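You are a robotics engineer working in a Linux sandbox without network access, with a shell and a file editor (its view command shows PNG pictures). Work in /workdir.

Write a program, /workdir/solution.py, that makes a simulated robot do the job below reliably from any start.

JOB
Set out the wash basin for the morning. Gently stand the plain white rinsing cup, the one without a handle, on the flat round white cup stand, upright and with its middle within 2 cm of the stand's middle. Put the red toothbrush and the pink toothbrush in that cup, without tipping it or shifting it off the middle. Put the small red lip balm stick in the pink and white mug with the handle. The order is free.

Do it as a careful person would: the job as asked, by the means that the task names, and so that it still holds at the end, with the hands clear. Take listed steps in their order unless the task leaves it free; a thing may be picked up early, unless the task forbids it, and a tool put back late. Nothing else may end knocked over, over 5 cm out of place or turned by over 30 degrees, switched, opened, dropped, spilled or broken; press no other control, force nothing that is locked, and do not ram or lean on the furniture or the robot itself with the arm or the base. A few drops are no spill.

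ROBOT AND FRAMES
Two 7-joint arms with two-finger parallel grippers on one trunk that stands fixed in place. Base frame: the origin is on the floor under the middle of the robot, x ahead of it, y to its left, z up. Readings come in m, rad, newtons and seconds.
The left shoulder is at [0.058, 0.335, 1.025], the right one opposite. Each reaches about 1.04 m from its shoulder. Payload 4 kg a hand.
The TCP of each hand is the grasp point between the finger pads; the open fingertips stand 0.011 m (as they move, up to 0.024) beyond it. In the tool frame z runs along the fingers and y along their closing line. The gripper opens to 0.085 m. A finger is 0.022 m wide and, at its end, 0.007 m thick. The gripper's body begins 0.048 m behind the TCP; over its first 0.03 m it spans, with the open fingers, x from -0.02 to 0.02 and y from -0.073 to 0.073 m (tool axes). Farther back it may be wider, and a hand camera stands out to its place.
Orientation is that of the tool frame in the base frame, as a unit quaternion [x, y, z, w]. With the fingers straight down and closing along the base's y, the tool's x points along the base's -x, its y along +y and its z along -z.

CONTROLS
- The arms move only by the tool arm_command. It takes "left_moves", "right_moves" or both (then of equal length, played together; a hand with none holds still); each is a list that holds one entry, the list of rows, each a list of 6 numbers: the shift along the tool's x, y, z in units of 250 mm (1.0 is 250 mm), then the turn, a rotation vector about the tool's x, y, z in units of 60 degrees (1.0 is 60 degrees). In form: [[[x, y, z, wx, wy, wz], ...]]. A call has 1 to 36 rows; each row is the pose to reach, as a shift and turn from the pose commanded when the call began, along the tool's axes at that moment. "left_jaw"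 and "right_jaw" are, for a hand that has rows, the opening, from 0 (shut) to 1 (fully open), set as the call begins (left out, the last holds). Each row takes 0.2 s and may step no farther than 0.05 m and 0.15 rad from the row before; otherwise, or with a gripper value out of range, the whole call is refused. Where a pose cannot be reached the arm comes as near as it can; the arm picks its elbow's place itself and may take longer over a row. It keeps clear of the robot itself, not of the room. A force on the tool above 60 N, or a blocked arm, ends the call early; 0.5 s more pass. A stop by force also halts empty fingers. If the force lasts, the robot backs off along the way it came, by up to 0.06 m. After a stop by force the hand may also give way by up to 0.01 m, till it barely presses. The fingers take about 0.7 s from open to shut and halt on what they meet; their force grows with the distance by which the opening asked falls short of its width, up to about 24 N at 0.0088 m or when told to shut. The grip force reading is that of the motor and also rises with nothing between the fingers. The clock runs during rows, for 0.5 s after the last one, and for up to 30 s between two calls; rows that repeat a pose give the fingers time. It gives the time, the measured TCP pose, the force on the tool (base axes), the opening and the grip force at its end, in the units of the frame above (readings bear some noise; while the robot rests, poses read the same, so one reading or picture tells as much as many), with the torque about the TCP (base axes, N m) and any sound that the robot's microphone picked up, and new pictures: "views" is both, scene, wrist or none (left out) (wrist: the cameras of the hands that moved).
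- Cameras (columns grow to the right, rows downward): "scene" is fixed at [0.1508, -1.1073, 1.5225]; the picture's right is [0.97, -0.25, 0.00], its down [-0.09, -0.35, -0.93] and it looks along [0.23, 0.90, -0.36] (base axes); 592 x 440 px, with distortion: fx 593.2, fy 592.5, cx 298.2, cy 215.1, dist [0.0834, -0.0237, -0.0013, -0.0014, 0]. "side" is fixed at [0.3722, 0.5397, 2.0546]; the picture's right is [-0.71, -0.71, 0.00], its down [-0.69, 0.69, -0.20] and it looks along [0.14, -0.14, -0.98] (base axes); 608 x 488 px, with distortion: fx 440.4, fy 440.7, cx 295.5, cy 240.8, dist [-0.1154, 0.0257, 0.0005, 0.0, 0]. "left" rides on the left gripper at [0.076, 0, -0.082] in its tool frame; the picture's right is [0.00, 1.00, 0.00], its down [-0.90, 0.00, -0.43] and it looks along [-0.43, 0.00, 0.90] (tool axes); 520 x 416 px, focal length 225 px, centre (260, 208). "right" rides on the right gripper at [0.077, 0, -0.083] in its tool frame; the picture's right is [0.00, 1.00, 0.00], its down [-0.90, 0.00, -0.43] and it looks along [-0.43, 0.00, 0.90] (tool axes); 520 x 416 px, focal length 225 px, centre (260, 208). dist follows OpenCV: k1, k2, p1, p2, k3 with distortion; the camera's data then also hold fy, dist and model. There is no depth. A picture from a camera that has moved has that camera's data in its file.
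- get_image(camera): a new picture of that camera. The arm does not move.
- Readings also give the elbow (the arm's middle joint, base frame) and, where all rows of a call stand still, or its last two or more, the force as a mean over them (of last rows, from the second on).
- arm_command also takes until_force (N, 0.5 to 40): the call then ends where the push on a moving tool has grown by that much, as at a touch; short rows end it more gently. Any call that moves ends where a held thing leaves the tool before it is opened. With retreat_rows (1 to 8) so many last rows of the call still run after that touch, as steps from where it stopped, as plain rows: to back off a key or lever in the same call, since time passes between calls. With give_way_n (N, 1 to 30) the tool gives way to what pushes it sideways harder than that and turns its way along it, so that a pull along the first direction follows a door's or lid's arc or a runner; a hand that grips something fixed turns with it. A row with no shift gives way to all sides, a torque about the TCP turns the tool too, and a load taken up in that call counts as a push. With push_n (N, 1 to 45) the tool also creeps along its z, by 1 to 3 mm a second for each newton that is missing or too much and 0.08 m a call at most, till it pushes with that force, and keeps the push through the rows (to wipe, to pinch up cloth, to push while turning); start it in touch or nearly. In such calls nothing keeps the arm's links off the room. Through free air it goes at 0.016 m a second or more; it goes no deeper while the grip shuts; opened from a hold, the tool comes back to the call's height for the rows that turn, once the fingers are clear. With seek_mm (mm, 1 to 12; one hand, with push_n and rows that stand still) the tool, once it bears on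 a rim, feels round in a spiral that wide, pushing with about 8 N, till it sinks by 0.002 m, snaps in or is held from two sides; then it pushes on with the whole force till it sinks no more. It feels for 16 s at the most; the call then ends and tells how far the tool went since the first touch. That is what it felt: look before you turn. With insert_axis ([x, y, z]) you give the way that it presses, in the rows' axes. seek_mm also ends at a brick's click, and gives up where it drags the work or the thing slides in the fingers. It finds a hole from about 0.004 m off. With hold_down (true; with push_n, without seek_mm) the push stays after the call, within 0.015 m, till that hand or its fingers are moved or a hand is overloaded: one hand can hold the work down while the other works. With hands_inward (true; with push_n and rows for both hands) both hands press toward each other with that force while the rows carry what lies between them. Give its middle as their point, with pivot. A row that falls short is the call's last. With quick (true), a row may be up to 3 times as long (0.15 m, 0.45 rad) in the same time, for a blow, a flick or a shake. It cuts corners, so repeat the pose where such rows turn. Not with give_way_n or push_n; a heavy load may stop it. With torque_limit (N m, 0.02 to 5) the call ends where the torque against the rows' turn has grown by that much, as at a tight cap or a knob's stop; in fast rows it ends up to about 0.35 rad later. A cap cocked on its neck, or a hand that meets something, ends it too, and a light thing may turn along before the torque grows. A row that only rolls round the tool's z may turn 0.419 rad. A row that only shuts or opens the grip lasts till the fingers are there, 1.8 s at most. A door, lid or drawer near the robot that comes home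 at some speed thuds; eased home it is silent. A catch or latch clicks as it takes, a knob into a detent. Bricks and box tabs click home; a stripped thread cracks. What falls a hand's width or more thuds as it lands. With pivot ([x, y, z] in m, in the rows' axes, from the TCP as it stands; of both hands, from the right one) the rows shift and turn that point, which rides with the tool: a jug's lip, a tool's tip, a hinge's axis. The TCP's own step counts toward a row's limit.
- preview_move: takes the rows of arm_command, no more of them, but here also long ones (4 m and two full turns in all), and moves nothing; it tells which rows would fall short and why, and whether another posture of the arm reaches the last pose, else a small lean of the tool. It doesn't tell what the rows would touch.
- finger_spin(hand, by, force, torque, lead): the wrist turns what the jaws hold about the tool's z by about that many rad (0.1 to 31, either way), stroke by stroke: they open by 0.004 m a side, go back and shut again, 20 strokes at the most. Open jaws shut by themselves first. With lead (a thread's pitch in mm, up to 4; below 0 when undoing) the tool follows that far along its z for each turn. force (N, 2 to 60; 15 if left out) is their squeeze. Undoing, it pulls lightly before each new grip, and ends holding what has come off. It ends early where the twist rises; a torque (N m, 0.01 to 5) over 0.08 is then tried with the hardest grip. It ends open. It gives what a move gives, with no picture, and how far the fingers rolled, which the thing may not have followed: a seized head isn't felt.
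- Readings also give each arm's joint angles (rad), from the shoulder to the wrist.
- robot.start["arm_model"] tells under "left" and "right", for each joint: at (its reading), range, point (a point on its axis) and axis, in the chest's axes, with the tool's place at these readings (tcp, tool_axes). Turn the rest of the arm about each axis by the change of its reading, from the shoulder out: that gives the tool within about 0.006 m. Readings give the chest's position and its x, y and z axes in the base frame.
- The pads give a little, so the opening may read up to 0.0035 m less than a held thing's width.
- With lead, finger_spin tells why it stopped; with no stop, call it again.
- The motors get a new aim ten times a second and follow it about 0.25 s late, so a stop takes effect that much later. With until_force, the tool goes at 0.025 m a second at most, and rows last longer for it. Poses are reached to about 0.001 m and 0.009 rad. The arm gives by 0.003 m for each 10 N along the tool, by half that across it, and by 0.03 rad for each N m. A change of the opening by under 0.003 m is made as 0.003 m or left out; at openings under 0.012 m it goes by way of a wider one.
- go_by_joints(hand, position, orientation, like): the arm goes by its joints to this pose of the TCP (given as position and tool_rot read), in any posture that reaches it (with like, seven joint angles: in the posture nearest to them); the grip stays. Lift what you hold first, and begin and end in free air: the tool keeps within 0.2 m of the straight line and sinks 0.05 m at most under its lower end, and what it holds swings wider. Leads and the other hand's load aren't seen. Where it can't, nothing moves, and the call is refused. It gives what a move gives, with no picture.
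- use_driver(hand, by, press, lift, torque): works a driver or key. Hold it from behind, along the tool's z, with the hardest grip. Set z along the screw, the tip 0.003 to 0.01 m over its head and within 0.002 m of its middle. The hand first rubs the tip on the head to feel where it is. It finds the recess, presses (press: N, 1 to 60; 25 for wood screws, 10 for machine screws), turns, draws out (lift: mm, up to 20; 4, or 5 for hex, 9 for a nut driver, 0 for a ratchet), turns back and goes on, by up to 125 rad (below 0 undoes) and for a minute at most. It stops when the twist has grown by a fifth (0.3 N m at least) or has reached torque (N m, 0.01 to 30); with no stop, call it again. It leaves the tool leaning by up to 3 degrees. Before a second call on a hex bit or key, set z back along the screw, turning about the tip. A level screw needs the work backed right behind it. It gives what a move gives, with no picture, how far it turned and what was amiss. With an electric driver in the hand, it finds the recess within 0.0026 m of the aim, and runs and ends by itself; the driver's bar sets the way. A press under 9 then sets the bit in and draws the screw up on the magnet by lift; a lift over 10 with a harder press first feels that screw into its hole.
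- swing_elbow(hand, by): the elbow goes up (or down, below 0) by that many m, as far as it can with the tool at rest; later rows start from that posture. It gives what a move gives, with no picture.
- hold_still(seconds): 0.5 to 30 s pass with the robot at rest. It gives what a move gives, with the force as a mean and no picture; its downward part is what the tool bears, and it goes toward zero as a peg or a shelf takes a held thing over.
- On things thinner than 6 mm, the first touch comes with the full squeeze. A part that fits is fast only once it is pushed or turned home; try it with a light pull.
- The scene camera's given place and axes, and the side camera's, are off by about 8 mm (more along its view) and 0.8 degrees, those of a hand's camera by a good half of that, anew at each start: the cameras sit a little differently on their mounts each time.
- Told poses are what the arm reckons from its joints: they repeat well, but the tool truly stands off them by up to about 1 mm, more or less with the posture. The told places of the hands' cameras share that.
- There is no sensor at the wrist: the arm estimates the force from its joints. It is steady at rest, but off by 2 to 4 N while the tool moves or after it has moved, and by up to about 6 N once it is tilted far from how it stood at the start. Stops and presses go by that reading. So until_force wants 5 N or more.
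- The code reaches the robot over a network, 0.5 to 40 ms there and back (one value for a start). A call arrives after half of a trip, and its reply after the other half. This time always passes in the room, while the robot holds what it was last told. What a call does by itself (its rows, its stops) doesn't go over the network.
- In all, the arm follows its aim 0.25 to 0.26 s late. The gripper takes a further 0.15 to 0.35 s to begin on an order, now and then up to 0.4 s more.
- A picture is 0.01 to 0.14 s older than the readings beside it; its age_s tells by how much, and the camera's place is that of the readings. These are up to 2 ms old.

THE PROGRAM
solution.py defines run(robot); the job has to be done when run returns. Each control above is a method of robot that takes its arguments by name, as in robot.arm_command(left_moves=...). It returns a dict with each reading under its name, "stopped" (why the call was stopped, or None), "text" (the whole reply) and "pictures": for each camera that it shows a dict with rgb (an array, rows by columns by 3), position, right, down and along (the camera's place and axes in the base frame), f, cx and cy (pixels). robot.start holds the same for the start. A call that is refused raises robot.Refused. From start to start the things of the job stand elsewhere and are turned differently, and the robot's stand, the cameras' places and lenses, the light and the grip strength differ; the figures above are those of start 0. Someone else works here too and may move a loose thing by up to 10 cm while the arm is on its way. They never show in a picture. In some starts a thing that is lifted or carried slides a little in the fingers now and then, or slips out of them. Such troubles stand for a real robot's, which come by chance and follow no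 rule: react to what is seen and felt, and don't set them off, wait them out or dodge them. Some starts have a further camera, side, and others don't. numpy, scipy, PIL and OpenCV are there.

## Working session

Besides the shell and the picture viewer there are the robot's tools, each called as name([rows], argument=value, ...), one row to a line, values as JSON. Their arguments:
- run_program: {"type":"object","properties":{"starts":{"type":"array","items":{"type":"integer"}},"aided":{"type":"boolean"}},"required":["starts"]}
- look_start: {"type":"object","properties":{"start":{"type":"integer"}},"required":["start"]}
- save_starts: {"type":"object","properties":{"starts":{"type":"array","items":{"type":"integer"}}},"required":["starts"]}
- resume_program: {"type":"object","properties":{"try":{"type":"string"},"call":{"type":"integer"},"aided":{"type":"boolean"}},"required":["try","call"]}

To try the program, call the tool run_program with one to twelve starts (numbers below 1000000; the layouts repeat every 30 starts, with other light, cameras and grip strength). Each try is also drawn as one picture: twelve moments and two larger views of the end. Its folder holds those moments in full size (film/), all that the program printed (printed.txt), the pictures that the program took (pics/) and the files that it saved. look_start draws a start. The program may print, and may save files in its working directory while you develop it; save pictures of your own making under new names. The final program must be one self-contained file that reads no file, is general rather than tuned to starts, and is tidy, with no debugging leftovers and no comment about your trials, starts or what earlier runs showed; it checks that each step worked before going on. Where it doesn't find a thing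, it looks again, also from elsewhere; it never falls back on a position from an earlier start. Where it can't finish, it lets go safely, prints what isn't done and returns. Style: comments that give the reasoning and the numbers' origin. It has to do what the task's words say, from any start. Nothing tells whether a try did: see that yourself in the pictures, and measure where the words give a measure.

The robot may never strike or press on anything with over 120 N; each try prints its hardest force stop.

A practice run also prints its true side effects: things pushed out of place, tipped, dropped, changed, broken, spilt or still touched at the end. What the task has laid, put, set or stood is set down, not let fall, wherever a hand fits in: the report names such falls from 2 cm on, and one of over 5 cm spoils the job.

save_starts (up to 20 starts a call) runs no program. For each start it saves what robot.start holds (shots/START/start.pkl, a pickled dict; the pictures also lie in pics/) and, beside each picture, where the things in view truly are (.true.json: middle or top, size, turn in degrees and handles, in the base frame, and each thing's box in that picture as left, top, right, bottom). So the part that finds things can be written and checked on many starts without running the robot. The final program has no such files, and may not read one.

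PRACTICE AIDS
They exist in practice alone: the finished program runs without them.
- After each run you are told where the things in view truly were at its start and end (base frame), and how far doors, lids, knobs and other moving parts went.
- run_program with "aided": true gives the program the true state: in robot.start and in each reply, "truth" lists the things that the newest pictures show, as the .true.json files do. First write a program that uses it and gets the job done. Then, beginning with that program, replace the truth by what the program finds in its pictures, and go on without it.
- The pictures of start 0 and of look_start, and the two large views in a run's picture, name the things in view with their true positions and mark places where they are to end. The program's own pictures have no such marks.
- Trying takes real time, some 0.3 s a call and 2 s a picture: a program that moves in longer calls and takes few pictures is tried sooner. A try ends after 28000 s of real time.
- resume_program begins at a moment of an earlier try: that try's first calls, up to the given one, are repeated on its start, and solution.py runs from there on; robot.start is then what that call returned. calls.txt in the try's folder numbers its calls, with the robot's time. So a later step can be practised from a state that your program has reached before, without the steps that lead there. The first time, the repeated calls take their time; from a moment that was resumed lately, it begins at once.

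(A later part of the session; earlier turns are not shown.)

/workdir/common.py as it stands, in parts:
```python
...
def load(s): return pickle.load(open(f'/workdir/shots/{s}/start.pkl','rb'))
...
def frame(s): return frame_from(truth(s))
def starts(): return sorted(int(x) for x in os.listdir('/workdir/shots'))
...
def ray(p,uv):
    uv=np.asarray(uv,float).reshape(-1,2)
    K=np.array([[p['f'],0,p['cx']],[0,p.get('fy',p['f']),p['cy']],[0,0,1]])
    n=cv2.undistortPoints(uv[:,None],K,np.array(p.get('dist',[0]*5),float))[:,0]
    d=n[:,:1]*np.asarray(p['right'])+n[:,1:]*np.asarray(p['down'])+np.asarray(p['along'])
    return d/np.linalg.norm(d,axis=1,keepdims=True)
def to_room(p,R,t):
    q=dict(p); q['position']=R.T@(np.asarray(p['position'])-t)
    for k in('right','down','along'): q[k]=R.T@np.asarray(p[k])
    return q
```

View /workdir/v/a.png

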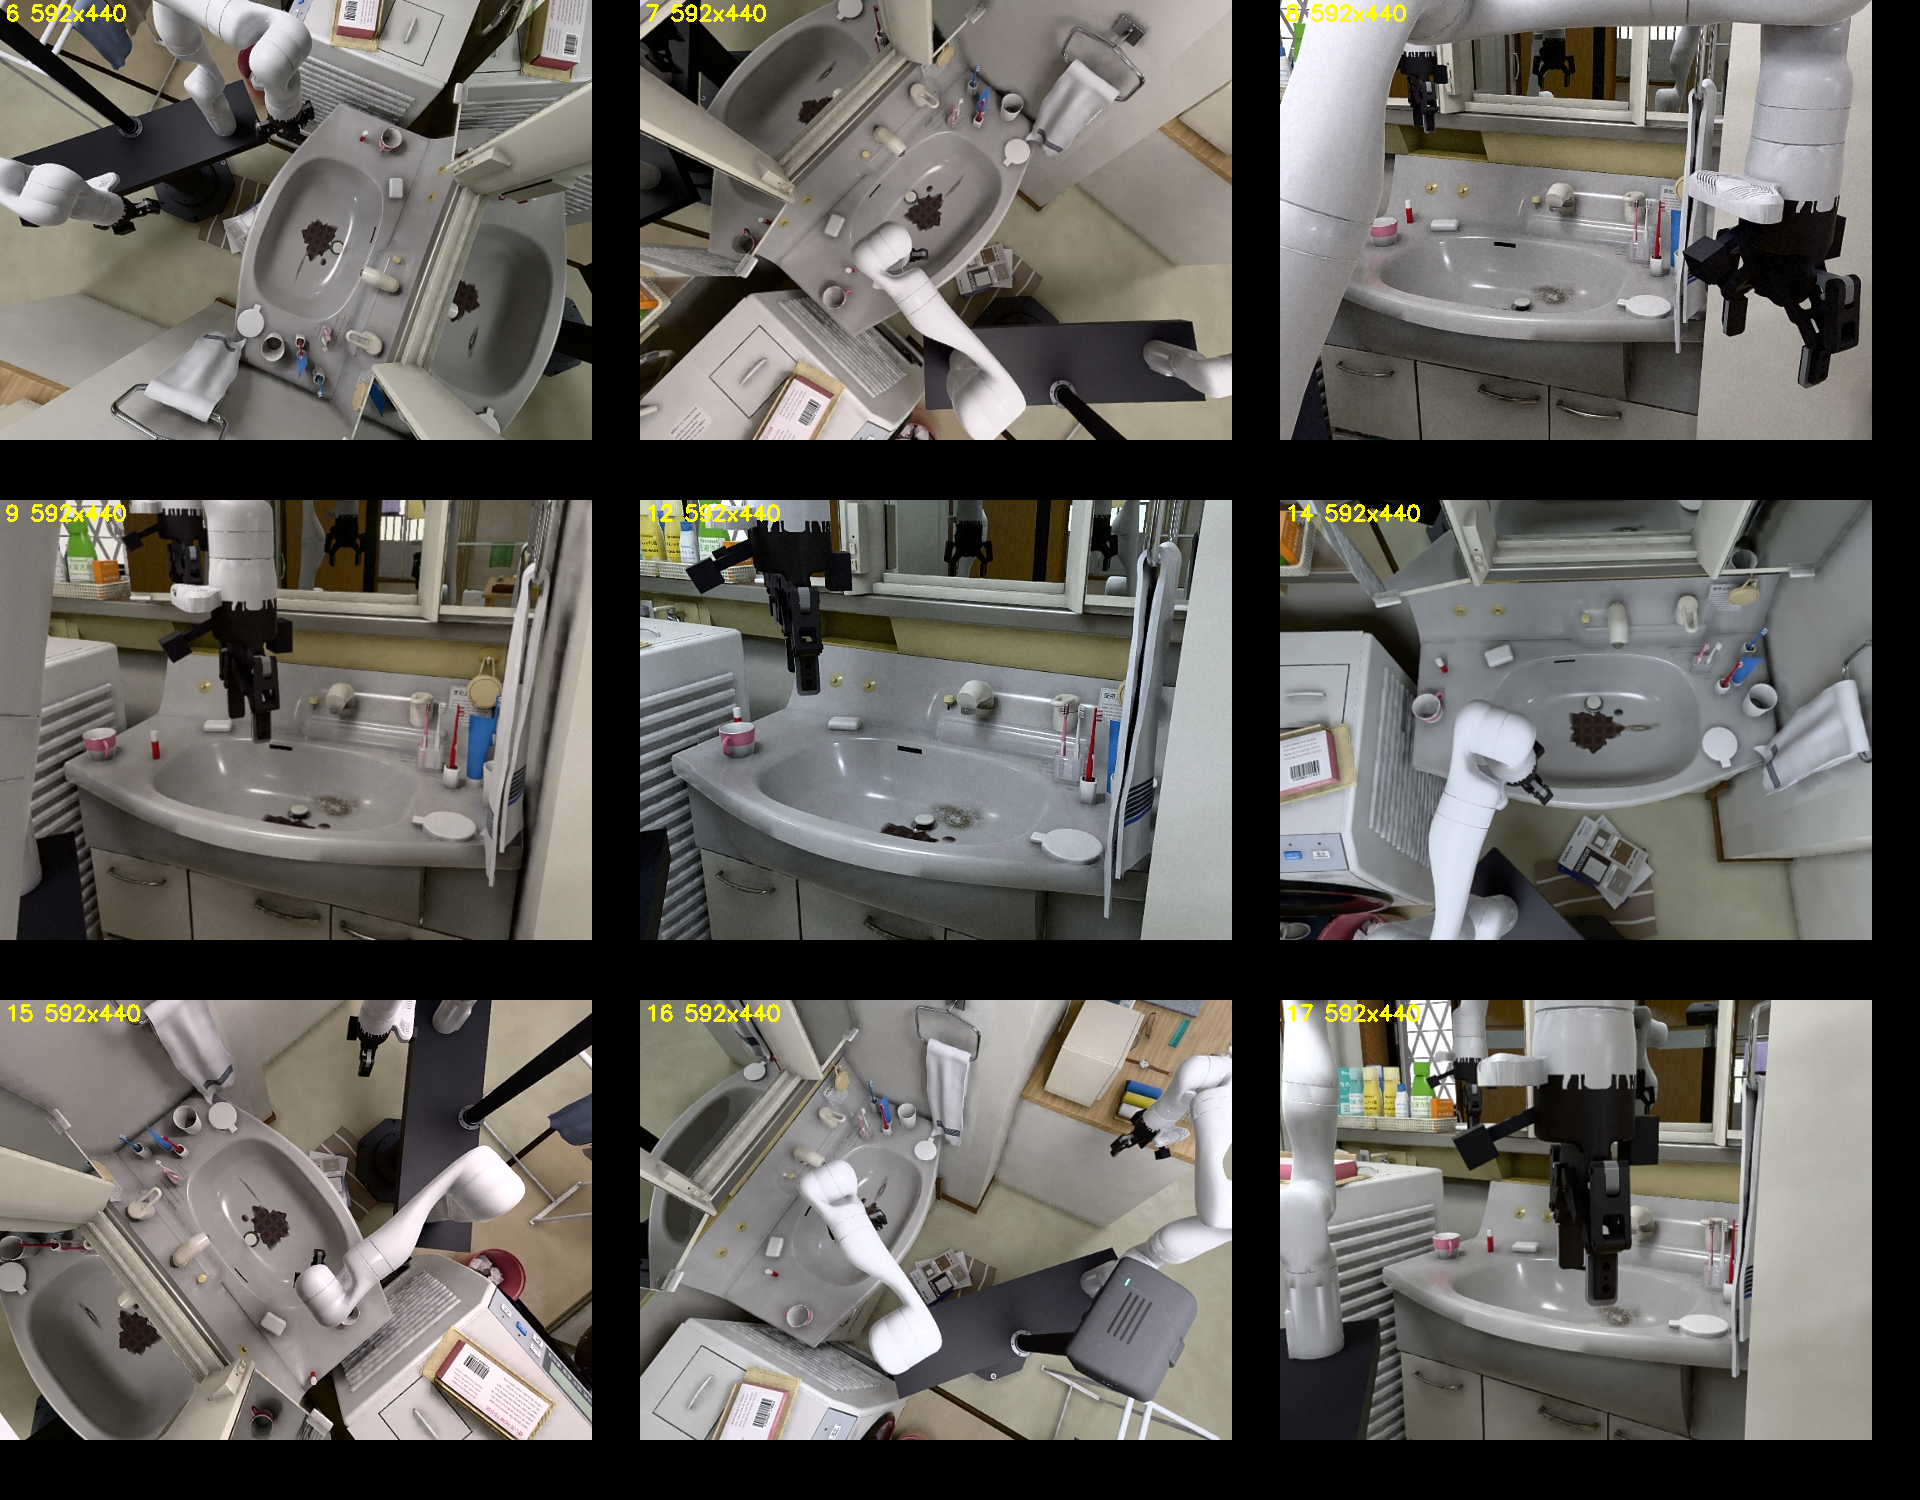

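View /workdir/v/b.png

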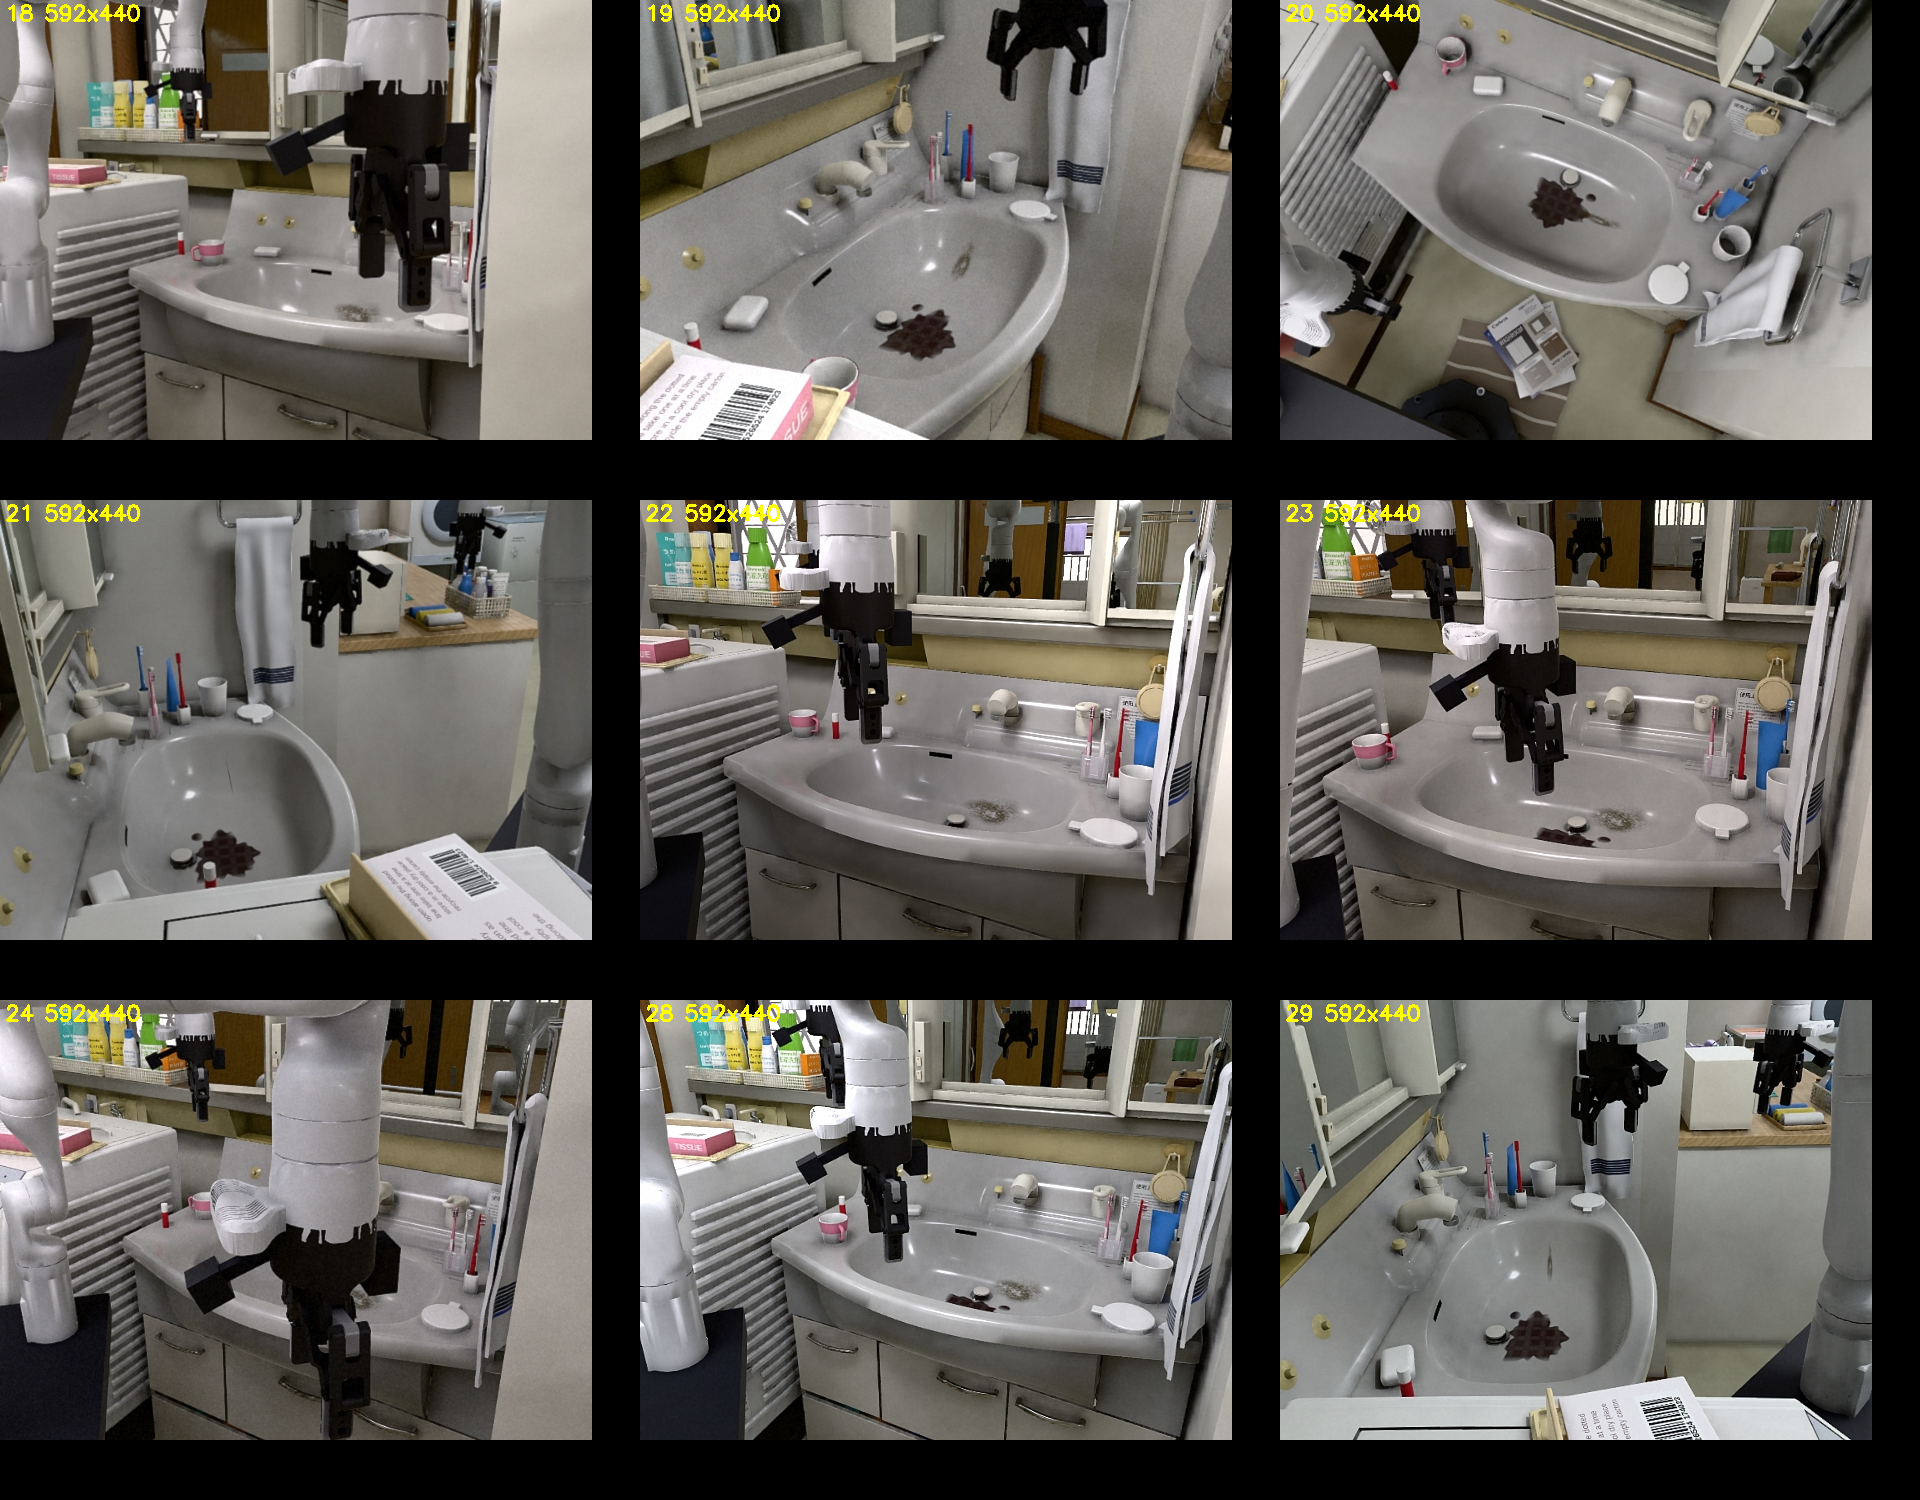

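```bash
cd /workdir; cat > tri.py <<'E'
from common import *
np.set_printoptions(precision=3,suppress=True,linewidth=200)
def cam(s,c):
    R,t,a=frame(s); return to_room(load(s)['pictures'][c],R,t)
def tri(obs):
    A=np.zeros((3,3));b=np.zeros(3);L=[]
    for s,c,u,v in obs:
        p=cam(s,c); d=ray(p,[u,v])[0]; M=np.eye(3)-np.outer(d,d); A+=M; b+=M@p['position']; L.append((M,p['position']))
    x=np.linalg.solve(A,b); return x,np.array([np.linalg.norm(M@(x-o)) for M,o in L])
if __name__=='__main__':
    S='scene';D='side'
    print('R handle',tri([(1,S,517,52),(14,S,522,72),(20,S,540,116),(19,S,295,38),(7,S,335,12)]))
    print('L handle',tri([(1,S,85,97),(14,S,107,97),(7,S,107,268),(6,S,458,93),(15,S,320,422)]))
    print('towel top back',tri([(3,S,190,17),(21,S,237,17),(0,D,300,2),(5,D,289,42),(1,D,291,45)]))
    print('towel top front',tri([(3,S,240,17),(21,S,292,17),(5,D,347,46),(1,D,338,47)]))
    print('towel bottom front',tri([(19,S,461,212),(21,S,297,210),(5,D,331,160),(29,S,346,197)]))
    print('washer top back right',tri([(14,S,88,133),(22,S,146,150),(1,S,108,128),(24,S,175,128),(28,S,168,126)]))
    print('wall corner floor',tri([(14,S,438,360),(20,S,368,400),(16,S,340,212),(1,S,439,360)]))
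    print('counter front left',tri([(22,S,85,262),(14,S,132,267),(1,S,120,272),(20,S,72,160)]))
    print('tap tip',tri([(14,S,338,147),(19,S,227,188),(20,S,327,125),(21,S,132,238)]))
    print('lever tip',tri([(14,S,413,132),(19,S,268,143),(20,S,412,140),(21,S,128,187)]))
    print('knobs',tri([(14,S,180,110),(1,S,164,107),(20,S,186,21),(8,S,151,187)]),tri([(14,S,217,110),(1,S,204,106),(20,S,224,36),(8,S,184,190),(19,S,53,257)]))
    print('drain',tri([(14,S,314,203),(1,S,307,201),(20,S,290,177),(19,S,246,318),(21,S,181,357)]))
    print('overflow',tri([(14,S,284,161),(1,S,275,158),(20,S,273,119),(19,S,182,277),(22,S,300,255)]))
    print('stain',tri([(14,S,316,232),(1,S,310,231),(20,S,277,203),(19,S,279,334),(21,S,228,358)]))
    print('blue brush top',tri([(14,S,483,132),(19,S,308,113),(21,S,139,148),(29,S,204,133)]))
E
python3 tri.py
```

```text
R handle (array([ 0.903, -0.62 ,  1.147]), array([0.015, 0.021, 0.012, 0.02 , 0.017]))
L handle (array([0.843, 0.285, 1.139]), array([0.018, 0.005, 0.018, 0.013, 0.008]))
towel top back (array([ 0.585, -0.621,  1.257]), array([0.007, 0.02 , 0.002, 0.005, 0.012]))
towel top front (array([ 0.451, -0.634,  1.253]), array([0.005, 0.018, 0.008, 0.01 ]))
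towel bottom front (array([ 0.453, -0.603,  0.787]), array([0.029, 0.03 , 0.017, 0.004]))
washer top back right (array([0.81 , 0.334, 1.035]), array([0.024, 0.029, 0.063, 0.016, 0.03 ]))
wall corner floor (array([ 0.31 , -0.602,  0.276]), array([0.02 , 0.032, 0.025, 0.007]))
counter front left (array([0.556, 0.328, 0.797]), array([0.014, 0.029, 0.011, 0.036]))
tap tip (array([ 0.841, -0.224,  0.912]), array([0.027, 0.024, 0.022, 0.025]))
lever tip (array([ 0.861, -0.418,  0.946]), array([0.022, 0.024, 0.022, 0.029]))
knobs (array([0.984, 0.207, 0.873]), array([0.03 , 0.013, 0.036, 0.018])) (array([0.983, 0.101, 0.878]), array([0.03 , 0.012, 0.032, 0.019, 0.012]))
drain (array([ 0.771, -0.165,  0.669]), array([0.03 , 0.013, 0.031, 0.023, 0.027]))
overflow (array([ 0.867, -0.079,  0.781]), array([0.03 , 0.014, 0.029, 0.013, 0.017]))
stain (array([ 0.685, -0.164,  0.658]), array([0.036, 0.018, 0.038, 0.031, 0.033]))
blue brush top (array([ 0.834, -0.585,  0.976]), array([0.016, 0.035, 0.019, 0.006]))
```

```bash
cd /workdir; mkdir -p dev; cat > dev/kin.py <<'E'
import numpy as np
from scipy.spatial.transform import Rotation as Rot
def rod(k,a):
    K=np.array([[0,-k[2],k[1]],[k[2],0,-k[0]],[-k[1],k[0],0]])
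    return np.eye(3)+np.sin(a)*K+(1-np.cos(a))*K@K
class Arm:
    def __init__(s,start,hand):
        m=start['arm_model'][hand]; C=np.array(start['chest axes']).T; c=np.array(start['chest position'])
        s.q0=np.array(m['at']); s.lim=np.array(m['range'])
        s.pt=np.array(m['point'])@C.T+c; s.ax=np.array(m['axis'])@C.T; s.ax/=np.linalg.norm(s.ax,axis=1,keepdims=True)
        s.tcp=C@np.array(m['tcp'])+c; s.R0=Rot.from_matrix(C@np.array(m['tool_axes']).T).as_matrix()
    def fk(s,q):
        R=np.eye(3);t=np.zeros(3);P=[];A=[]
        for i in range(7):
            P.append(R@s.pt[i]+t);A.append(R@s.ax[i])
            Ri=rod(s.ax[i],q[i]-s.q0[i]); t=t+R@(s.pt[i]-Ri@s.pt[i]); R=R@Ri
        return R@s.tcp+t,R@s.R0,np.array(P),np.array(A)
    def ik(s,p,R,q,n=100):
        q=np.array(q,float)
        for _ in range(n):
            t,Rt,P,A=s.fk(q)
            e=np.r_[p-t,0.3*Rot.from_matrix(R@Rt.T).as_rotvec()]
            if np.linalg.norm(e)<2e-4: break
            J=np.vstack([np.cross(A,t-P).T,0.3*A.T])
            dq=J.T@np.linalg.solve(J@J.T+1e-4*np.eye(6),e)
            dq*=min(1,0.3/np.abs(dq).max())
            q=np.clip(q+dq,s.lim[:,0],s.lim[:,1])
        return q,np.linalg.norm(e)
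def aim(az,pitch,roll=0):
    "fingers toward azimuth az, pitch below horizontal, camera on top (degrees)"
    a,b=np.radians([az,pitch])
    z=np.array([np.cos(a)*np.cos(b),np.sin(a)*np.cos(b),-np.sin(b)])
    x=np.array([np.cos(a)*np.sin(b),np.sin(a)*np.sin(b),np.cos(b)])
    return np.stack([x,np.cross(z,x),z],1)@Rot.from_rotvec([0,0,np.radians(roll)]).as_matrix()
E
cat > dev/tour.py <<'E'
import pickle,os,time
def Rz(a): c,s=np.cos(a),np.sin(a); return np.array([[c,-s,0],[s,c,0],[0,0,1]])
class T:
    def __init__(s,robot):
        s.r=robot; s.st=robot.start; s.log=[]
        th=robot.start['truth']; th=th['things'] if isinstance(th,dict) else th
        r=[x for x in th if x['name']=='toothbrush' and x['size'][2]>0.17][0]
        s.R=Rz(np.radians(r['yaw']-10)); s.t=np.array(list(r['centre'][:2])+[0])-s.R@np.array([0.7505,-0.5255,0])
        s.keep(robot.start)
    def keep(s,r):
        s.st=r; s.log.append({k:v for k,v in r.items()})
    def pose(s,h):
        return s.R.T@(np.array(s.st[h+'_position'])-s.t), s.R.T@Rot.from_quat(s.st[h+'_tool_rot']).as_matrix()
    def go(s,h,p,R,jaw=None,views='wrist',step=0.03,turn=0.13,**kw):
        p0,R0=s.pose(h); d=R0.T@(np.array(p)-p0); w=Rot.from_matrix(R0.T@R).as_rotvec()
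        n=max(1,int(np.ceil(max(np.linalg.norm(d)/step,np.linalg.norm(w)/turn))))
        rows=[list(np.r_[d*k/n/0.25,w*k/n/np.radians(60)]) for k in range(1,n+1)]
        rows+= [rows[-1]]*2
        a={h+'_moves':[rows]}
        if jaw is not None: a[h+'_jaw']=jaw
        if views: a['views']=views
        t=time.time()
        s.keep(s.r.arm_command(**a,**kw)); p1,R1=s.pose(h)
        print(h,np.round(p,3),'err',np.round(p1-p,4),round(Rot.from_matrix(R1.T@R).magnitude(),4),s.st['stopped'],'q',s.st[h+'_joint angles'],'elbow',np.round(s.R.T@(s.st[h+'_elbow']-s.t),3),'F',s.st[h+'_force'],'w',s.st[h+'_grip_width'],'clock',s.st['clock'],round(time.time()-t,1))
    def save(s): pickle.dump((s.R,s.t,s.log),open('log.pkl','wb'))
E
cat > dev/t1.py <<'E'
def run(robot):
    print(os.getcwd(),os.path.exists('/workdir/dev/kin.py'),[m for m in dir(robot) if not m.startswith('_')])
    t=T(robot); h='left'
    p,R=t.pose(h)
    t.go(h,[0.6,-0.1,1.1],aim(45,90))
    t.go(h,[0.62,-0.15,1.08],aim(-30,90))
    t.go(h,[0.62,-0.2,1.05],aim(-45,60))
    t.go(h,[0.62,-0.3,1.0],aim(-50,35))
    t.go(h,[0.62,-0.38,1.0],aim(-55,35))
    t.go(h,[0.70,-0.35,0.98],aim(-60,20))
    t.go(h,[0.6,-0.40,0.95],aim(-50,20))
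    t.go(h,[0.55,-0.40,1.05],aim(-50,45))
    t.go(h,[0.55,-0.40,1.1],aim(-55,0))
    t.go(h,[0.7,-0.30,1.15],aim(-50,-10))
    t.go(h,[0.7,-0.2,1.1],aim(-30,10))
    t.go(h,[0.7,-0.05,1.05],aim(0,50))
    t.go(h,[0.72,0.12,1.0],aim(10,60))
    t.go(h,[0.72,0.18,0.95],aim(20,60),jaw=0.5)
    t.go(h,[0.72,0.1,1.05],aim(40,45),jaw=0.0)
    t.go(h,[0.75,0.1,1.12],aim(25,20),jaw=1)
    print(t.st['text'])
    t.save()
E
cat dev/kin.py dev/tour.py dev/t1.py > solution.py
python3 - <<'E'
import sys; sys.path.insert(0,'dev')
from kin import *; from common import *
np.set_printoptions(precision=3,suppress=True,linewidth=200)
d=load(1); R,t,a=frame(1); A=Arm(d,'left'); q=A.q0
for p,az,pi in [([0.6,-0.1,1.1],90,90),([0.6,-0.1,1.1],45,90),([0.62,-0.15,1.08],-30,90),([0.62,-0.2,1.05],-45,60),([0.62,-0.3,1.0],-50,35),([0.62,-0.38,1.0],-55,35),([0.70,-0.35,0.98],-60,20),([0.6,-0.40,0.95],-50,20),([0.55,-0.40,1.05],-50,45),([0.55,-0.40,1.1],-55,0),([0.7,-0.30,1.15],-50,-10),([0.7,-0.2,1.1],-30,10),([0.7,-0.05,1.05],0,50),([0.72,0.12,1.0],10,60),([0.72,0.18,0.95],20,60),([0.72,0.1,1.05],40,45),([0.75,0.1,1.12],25,20)]:
    q,e=A.ik(R@p+t,R@aim(az,pi),q); print(p,az,pi,q,round(e,4),R.T@(A.fk(q)[2][3]-t))
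for s in starts()[:12]:
    d=load(s)
    for h in('left','right'):
        Rt=Rot.from_quat(d[h+'_tool_rot']).as_matrix(); p=d['pictures'][h]
        print(s,h,Rt.T@(p['position']-d[h+'_position']),Rt.T@p['along'],Rt.T@p['right'],p['cx'],p['cy'],p['f'],'dist' in p,end=' | ')
    print()
E
```

```text
[0.6, -0.1, 1.1] 90 90 [ 0.468  0.446  1.117  1.328 -0.399  1.604 -1.763] 0.0 [ 0.293 -0.034  1.402]
[0.6, -0.1, 1.1] 45 90 [ 0.371  0.391  0.916  1.325 -0.308  1.57  -1.064] 0.0001 [ 0.299 -0.007  1.412]
[0.62, -0.15, 1.08] -30 90 [ 0.192  0.459  0.59   1.211 -0.249  1.542  0.093] 0.0 [ 0.337 -0.013  1.4  ]
[0.62, -0.2, 1.05] -45 60 [ 0.32   0.188  0.513  1.795 -0.276  0.678  0.331] 0.0002 [0.268 0.07  1.437]
[0.62, -0.3, 1.0] -50 35 [-0.424  0.407 -0.586  2.106 -0.507 -0.324  0.646] 0.0 [0.381 0.089 1.412]
[0.62, -0.38, 1.0] -55 35 [-0.226  0.498 -0.468  1.917 -0.608 -0.243  0.763] 0.0001 [0.397 0.041 1.396]
[0.7, -0.35, 0.98] -60 20 [-0.743  0.879 -0.906  1.966  0.054 -0.566  0.67 ] 0.0 [0.547 0.135 1.297]
[0.6, -0.4, 0.95] -50 20 [-0.275  0.855 -0.769  2.104 -0.403 -1.056  0.687] 0.0 [ 0.504 -0.007  1.304]
[0.55, -0.4, 1.05] -50 45 [-0.154  0.426 -0.676  1.719 -2.059 -0.525  2.035] 0.0 [0.367 0.046 1.409]
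[0.55, -0.4, 1.1] -55 0 [-0.217  0.646 -0.727  2.232 -0.217 -1.273  0.486] 0.0 [0.44  0.012 1.363]
[0.7, -0.3, 1.15] -50 -10 [-0.613  0.66  -0.648  2.159  0.224 -1.254  0.282] 0.0001 [0.478 0.104 1.359]
[0.7, -0.2, 1.1] -30 10 [-0.562  0.379 -0.631  2.301 -0.397 -0.966  0.409] 0.0 [0.376 0.113 1.417]
[0.7, -0.05, 1.05] 0 50 [-0.589  0.174 -0.472  1.926 -2.282 -0.643  1.904] 0.0 [0.296 0.133 1.439]
[0.72, 0.12, 1.0] 10 60 [-0.981  0.217 -0.397  1.938 -2.645 -0.556  2.429] 0.0 [0.311 0.164 1.436]
[0.72, 0.18, 0.95] 20 60 [-0.936  0.292 -0.233  2.022 -2.462 -0.43   2.169] 0.0001 [0.343 0.164 1.428]
[0.72, 0.1, 1.05] 40 45 [-0.365  0.256 -0.105  1.863 -2.166 -0.969  1.364] 0.0 [0.325 0.102 1.432]
[0.75, 0.1, 1.12] 25 20 [-0.262  0.183 -0.039  2.132 -1.449 -0.924  0.892] 0.0 [0.295 0.107 1.438]
0 left [ 0.077 -0.    -0.083] [-0.43   0.001  0.903] [-0.     1.    -0.001] 260.0 208.0 225.1 False | 0 right [ 0.078  0.    -0.083] [-0.43  -0.001  0.903] [-0.002  1.     0.   ] 260.0 208.0 225.1 False | 
1 left [ 0.077 -0.    -0.084] [-0.429  0.001  0.903] [ 0.     1.    -0.001] 260.0 208.0 225.1 False | 1 right [ 0.078  0.    -0.083] [-0.429  0.001  0.903] [ 0.001  1.    -0.001] 260.0 208.0 225.1 False | 
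2 left [ 0.077  0.    -0.084] [-0.429 -0.     0.903] [0.001 1.    0.001] 260.0 208.0 225.1 False | 2 right [ 0.077  0.001 -0.083] [-0.429  0.001  0.903] [ 0.001  1.    -0.   ] 260.0 208.0 225.1 False | 
3 left [ 0.077 -0.    -0.083] [-0.431  0.001  0.902] [ 0.001  1.    -0.   ] 260.0 208.0 225.1 False | 3 right [ 0.078  0.001 -0.082] [-0.432  0.     0.902] [-0.  1. -0.] 260.0 208.0 225.1 False | 
4 left [ 0.077 -0.    -0.084] [-0.431 -0.     0.902] [-0.001  1.    -0.   ] 260.0 208.0 225.1 False | 4 right [ 0.078  0.001 -0.079] [-0.431  0.     0.902] [-0.  1. -0.] 260.0 208.0 225.1 False | 
5 left [ 0.076  0.    -0.084] [-0.43  -0.002  0.903] [-0.002  1.     0.001] 260.0 208.0 225.1 False | 5 right [ 0.077 -0.    -0.083] [-0.431 -0.002  0.902] [-0.002  1.     0.001] 260.0 208.0 225.1 False | 
6 left [ 0.077 -0.    -0.083] [-0.431 -0.001  0.902] [0.    1.    0.001] 260.0 208.0 225.1 False | 6 right [ 0.077  0.    -0.083] [-0.432 -0.     0.902] [0.001 1.    0.001] 260.0 208.0 225.1 False | 
7 left [ 0.077  0.    -0.084] [-0.43  -0.     0.903] [-0.001  1.    -0.   ] 260.0 208.0 225.1 False | 7 right [ 0.077  0.    -0.083] [-0.431 -0.     0.903] [0.001 1.    0.   ] 260.0 208.0 225.1 False | 
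8 left [ 0.077 -0.    -0.083] [-0.431  0.001  0.902] [-0.002  1.    -0.003] 260.0 208.0 225.1 False | 8 right [ 0.077  0.    -0.083] [-0.431  0.001  0.902] [-0.001  1.    -0.002] 260.0 208.0 225.1 False | 
9 left [ 0.077  0.    -0.084] [-0.43  -0.001  0.903] [-0.001  1.     0.001] 260.0 208.0 225.1 False | 9 right [ 0.077 -0.001 -0.083] [-0.43  -0.001  0.903] [-0.002  1.     0.   ] 260.0 208.0 225.1 False | 
10 left [ 0.077  0.    -0.084] [-0.43  -0.001  0.903] [-0.002  1.     0.   ] 260.0 208.0 225.1 False | 10 right [ 0.077  0.    -0.083] [-0.431 -0.     0.902] [-0.001  1.    -0.   ] 260.0 208.0 225.1 False | 
11 left [ 0.077  0.    -0.083] [-0.43  -0.001  0.903] [-0.001  1.     0.001] 260.0 208.0 225.1 False | 11 right [ 0.076  0.001 -0.083] [-0.43  -0.002  0.903] [-0.001  1.     0.001] 260.0 208.0 225.1 False | 
```

run_program(starts=[1], aided=true)

```text
start 1: the program ran to its end; ended at 35 s after 16 calls; force stops 0; side effects: none; picture: runs/003_start1/film.png
truly, at the start (base frame, m): rinsing cup middle [0.919, 0.134, 0.833], turned -45.0 degrees; cup stand middle [0.779, 0.102, 0.796], turned -45.0 degrees; toothbrush middle [0.902, 0.23, 0.885], turned 55.0 degrees; toothbrush middle [0.896, 0.323, 0.875], turned -45.0 degrees; lip balm stick middle [0.516, 0.846, 0.824], turned -46.0 degrees; gargling mug middle [0.385, 0.824, 0.82], turned 159.0 degrees; rolled hand towel middle [0.616, -0.728, 0.875], turned -41.0 degrees; hot towel cabinet door middle [0.801, -0.687, 0.993], turned to 0.0 degrees (shut 0.0, open 100.0); mirror heater switch middle [0.583, 0.764, 1.179], turned to -10.0 degrees (shut -10.0, open 10.0); mirror light switch middle [0.583, 0.764, 1.214], turned to -10.0 degrees (shut -10.0, open 10.0);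 rolled hand towel middle [0.661, -0.767, 0.875], turned -41.0 degrees; bamboo tray middle [0.661, -0.767, 0.859], turned -41.0 degrees; hot towel cabinet middle [0.877, -0.608, 0.965], turned -45.0 degrees; rolled hand towel middle [0.706, -0.807, 0.875], turned -41.0 degrees
truly, at the end (base frame, m): rinsing cup middle [0.919, 0.134, 0.833], turned -45.0 degrees; cup stand middle [0.779, 0.102, 0.796], turned -45.0 degrees; toothbrush middle [0.902, 0.23, 0.885], turned 55.0 degrees; toothbrush middle [0.896, 0.323, 0.875], turned -45.0 degrees; lip balm stick middle [0.516, 0.846, 0.824], turned -46.0 degrees; gargling mug middle [0.385, 0.824, 0.82], turned 159.0 degrees; mirror heater switch middle [0.583, 0.764, 1.179], turned to -10.0 degrees (shut -10.0, open 10.0); mirror light switch middle [0.583, 0.764, 1.214], turned to -10.0 degrees (shut -10.0, open 10.0); face lotion bottle middle [0.471, 0.952, 1.195], turned -46.0 degrees; skin milk bottle middle [0.546, 0.952, 1.188], turned -44.0 degrees; face lotion flip cap middle [0.471, 0.951, 1.266], turned to -0.0 degrees (shut 0.0, open 150.0); rolled hand towel middle [0.616, -0.728, 0.875], turned -41.0 degrees; soap bar middle [0.543, 0.755, 0.802], turned -25.0 degrees; left mirror door middle [0.471, 0.851, 1.429], turned to 12.6 degrees (shut 0.0, open 100.0); hot towel cabinet door middle [0.801, -0.687, 0.993], turned to 0.0 degrees (shut 0.0, open 100.0); rolled hand towel middle [0.661, -0.767, 0.875], turned -41.0 degrees
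truly, parts that move: hot towel cabinet door turns from 0 (shut) to 100 (open) degrees: 0 at the start, 0 to 0 on the way, 0 at the end; mirror heater switch turns from -10 (shut) to 10 (open) degrees: -10 at the start, -10 to -10 on the way, -10 at the end; mirror light switch turns from -10 (shut) to 10 (open) degrees: -10 at the start, -10 to -10 on the way, -10 at the end; drain knob slides from 0 (shut) to 24 (open) mm: -0 at the start, -0 to -0 on the way, -0 at the end; basin tap turns from 0 (shut) to 28 (open) degrees: -0 at the start, -0 to -0 on the way, -0 at the end; pop-up plug slides from 0 (shut) to 12 (open) mm: 12 at the start, 12 to 12 on the way, 12 at the end; face lotion flip cap turns from 0 (shut) to 150 (open) degrees: -0 at the start, -0 to -0 on the way, -0 at the end; left mirror door turns from 0 (shut) to 100 (open) degrees: 12.6 at the start, 12.6 to 12.6 on the way, 12.6 at the end
None q [-0.463, 0.752, -1.381, 1.707, -1.609, -0.988, 1.847] elbow [0.497 0.061 1.336] F [2.7, 0.2, -3.4] w 0.0853 clock 18.7 4.5
left [ 0.55 -0.4   1.1 ] err [ 0.0004  0.0009 -0.0003] 0.0056 None q [-0.457, 0.92, -1.192, 2.227, -0.246, -1.386, 0.906] elbow [0.542 0.042 1.285] F [1.6, -0.5, -1.6] w 0.0853 clock 21.1 6.4
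left [ 0.7  -0.3   1.15] err [ 0.0002 -0.0003  0.0005] 0.0059 None q [-0.897, 0.965, -1.183, 2.149, 0.173, -1.173, 0.789] elbow [0.565 0.188 1.269] F [5.2, 2.4, 0.2] w 0.0853 clock 23.4 4.7
left [ 0.7 -0.2  1.1] err [-0.0013  0.0001  0.0004] 0.0031 None q [-0.916, 0.649, -1.227, 2.295, -0.552, -1.176, 0.831] elbow [0.472 0.183 1.364] F [2.8, -0.7, -0.9] w 0.0853 clock 25.2 3.5
left [ 0.7  -0.05  1.05] err [ 0.0015 -0.0001  0.0004] 0.0042 None q [-1.164, 0.436, -1.332, 1.909, -1.901, -0.981, 1.632] elbow [0.382 0.213 1.409] F [0.6, -1.3, -3.3] w 0.0853 clock 27.6 6.3
left [0.72 0.12 1.  ] err [-0.0007  0.0004  0.    ] 0.0024 None q [-1.599, 0.553, -1.384, 1.923, -2.011, -0.935, 1.901] elbow [0.366 0.305 1.386] F [2.4, -1.4, -1.6] w 0.0853 clock 29.7 4.0
left [0.72 0.18 0.95] err [0.     0.0003 0.0005] 0.0032 None q [-1.592, 0.583, -1.216, 2.0, -1.874, -0.855, 1.691] elbow [0.377 0.311 1.379] F [2.6, -2.3, -1.4] w 0.0425 clock 31.2 3.1
left [0.72 0.1  1.05] err [-0.     -0.0013 -0.0006] 0.0074 None q [-1.038, 0.449, -1.059, 1.848, -1.881, -1.307, 1.169] elbow [0.396 0.193 1.406] F [0.7, -0.7, -2.0] w 0.0 clock 33.1 4.3
left [0.75 0.1  1.12] err [0.0001 0.0002 0.    ] 0.0057 None q [-1.033, 0.337, -1.005, 2.105, -1.384, -1.23, 0.951] elbow [0.354 0.181 1.424] F [1.6, -2.1, -3.2] w 0.0853 clock 34.8 3.7
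clock: 34.8
left_position: [0.4593, 0.6722, 1.12]
left_tool_rot: [0.672, 0.47, 0.468, -0.331]
left_force: [1.6, -2.1, -3.2]
left_mean force: [1.65, -1.63, -2.99]
left_moment: [0.46, -0.17, 0.16]
left_grip_width: 0.0853
left_gripper_force: 0.1
left_joint angles: [-1.033, 0.337, -1.005, 2.105, -1.384, -1.23, 0.951]
left_elbow: [0.1221, 0.4498, 1.4241]
right_position: [0.5136, -0.472, 1.0652]
right_tool_rot: [0.0, 1.0, 0.0, 0.0]
right_force: [-0.6, 0.9, 1.5]
right_mean force: [-0.59, 0.9, 1.48]
right_moment: [-0.24, 0.04, 0.12]
right_grip_width: 0.0853
right_gripper_force: 0.0
right_joint angles: [0.218, 0.478, 0.874, 1.316, -0.361, 1.51, -2.52]
right_elbow: [0.2551, -0.2951, 1.3959]
left joints allow a turn about the tool's z of: [2.094, -4.014]
chest position: [-0.0001, 0.0, 1.0246]
chest axes: [[1.0, 0.0, 0.0], [0.0, 1.0, 0.0], [0.0, 0.0, 1.0]]
```

```bash
cd /workdir; ls runs/003_start1 runs/003_start1/pics | head -60; head -12 runs/003_start1/printed.txt; cat runs/003_start1/calls.txt | head -5; cat > lm.py <<'E'
import sys,pickle,cv2,numpy as np
R,t,log=pickle.load(open(sys.argv[1]+'/log.pkl','rb'))
ims=[]
for i in map(int,sys.argv[3:]):
    P=log[i]['pictures']; im=(P.get('left') or P.get('right'))['rgb'][:,:,::-1].copy(); cv2.putText(im,str(i),(5,20),0,0.7,(0,255,255),2); ims.append(im)
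while len(ims)%3: ims.append(ims[0]*0)
cv2.imwrite(sys.argv[2],np.vstack([np.hstack(ims[i:i+3]) for i in range(0,len(ims),3)]))
E
python3 lm.py runs/003_start1 v/a.png 2 3 4 5 6 7 8 9 10 11 12 13 14 15 16
```

```text
runs/003_start1:
calls.txt
film
film.png
log.pkl
pics
printed.txt
solution.py

runs/003_start1/pics:
000_left.json
000_left.png
000_right.json
000_right.png
000_scene.json
000_scene.png
000_side.json
000_side.png
001_left.json
001_left.png
002_left.json
002_left.png
004_left.json
004_left.png
005_left.json
005_left.png
006_left.json
006_left.png
008_left.json
008_left.png
009_left.json
009_left.png
010_left.json
010_left.png
012_left.json
012_left.png
013_left.json
013_left.png
014_left.json
014_left.png
016_left.json
016_left.png
017_left.json
017_left.png
018_left.json
018_left.png
020_left.json
020_left.png
021_left.json
021_left.png
/workdir/runs/003_start1 True ['Refused', 'start']
left [ 0.6 -0.1  1.1] err [-0.0002 -0.     -0.0003] 0.0047 None q [0.38, 0.4, 0.941, 1.325, -0.319, 1.576, -1.052] elbow [ 0.299 -0.011  1.411] F [0.5, -1.1, -0.8] w 0.0853 clock 3.6 6.5
left [ 0.62 -0.15  1.08] err [ 0.0004 -0.0003  0.0007] 0.0046 None q [0.208, 0.461, 0.614, 1.211, -0.257, 1.541, 0.101] elbow [ 0.335 -0.016  1.4  ] F [-0.7, 1.2, 1.4] w 0.0853 clock 6.7 5.1
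left [ 0.62 -0.2   1.05] err [-0.0002  0.0004  0.0003] 0.0041 None q [0.323, 0.188, 0.517, 1.792, -0.276, 0.682, 0.332] elbow [0.268 0.07  1.437] F [0.9, 0.5, -0.5] w 0.0853 clock 8.6 3.7
left [ 0.62 -0.3   1.  ] err [ 0.0001 -0.0005 -0.0002] 0.004 None q [-0.571, 0.468, -0.796, 2.101, -0.71, -0.387, 0.899] elbow [0.408 0.108 1.402] F [1.1, -0.5, -1.6] w 0.0853 clock 11.7 6.9
left [ 0.62 -0.38  1.  ] err [-0.0001 -0.0002  0.0005] 0.0053 None q [-0.347, 0.541, -0.651, 1.915, -0.806, -0.311, 1.019] elbow [0.422 0.056 1.387] F [1.3, 0.2, 0.1] w 0.0853 clock 13.2 3.2
left [ 0.7  -0.35  0.98] err [-0.0001  0.0006  0.0003] 0.0064 None q [-0.846, 1.037, -1.154, 1.965, -0.23, -0.6, 1.119] elbow [0.584 0.172 1.244] F [1.9, -0.5, -0.9] w 0.0853 clock 14.8 4.8
left [ 0.6  -0.4   0.95] err [-0.0003  0.0009 -0.0007] 0.0051 None q [-0.449, 1.065, -1.103, 2.103, -0.438, -1.197, 1.012] elbow [0.573 0.028 1.234] F [3.0, 0.8, -2.0] w 0.0853 clock 16.5 3.3
left [ 0.55 -0.4   1.05] err [-0.0007 -0.0013  0.0005] 0.0035 None q [-0.463, 0.752, -1.381, 1.707, -1.609, -0.988, 1.847] elbow [0.497 0.061 1.336] F [2.7, 0.2, -3.4] w 0.0853 clock 18.7 4.5
left [ 0.55 -0.4   1.1 ] err [ 0.0004  0.0009 -0.0003] 0.0056 None q [-0.457, 0.92, -1.192, 2.227, -0.246, -1.386, 0.906] elbow [0.542 0.042 1.285] F [1.6, -0.5, -1.6] w 0.0853 clock 21.1 6.4
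left [ 0.7  -0.3   1.15] err [ 0.0002 -0.0003  0.0005] 0.0059 None q [-0.897, 0.965, -1.183, 2.149, 0.173, -1.173, 0.789] elbow [0.565 0.188 1.269] F [5.2, 2.4, 0.2] w 0.0853 clock 23.4 4.7
left [ 0.7 -0.2  1.1] err [-0.0013  0.0001  0.0004] 0.0031 None q [-0.916, 0.649, -1.227, 2.295, -0.552, -1.176, 0.831] elbow [0.472 0.183 1.364] F [2.8, -0.7, -0.9] w 0.0853 clock 25.2 3.5
1 3.6 s arm_command
2 6.7 s arm_command
3 8.6 s arm_command
4 11.7 s arm_command
5 13.2 s arm_command
```

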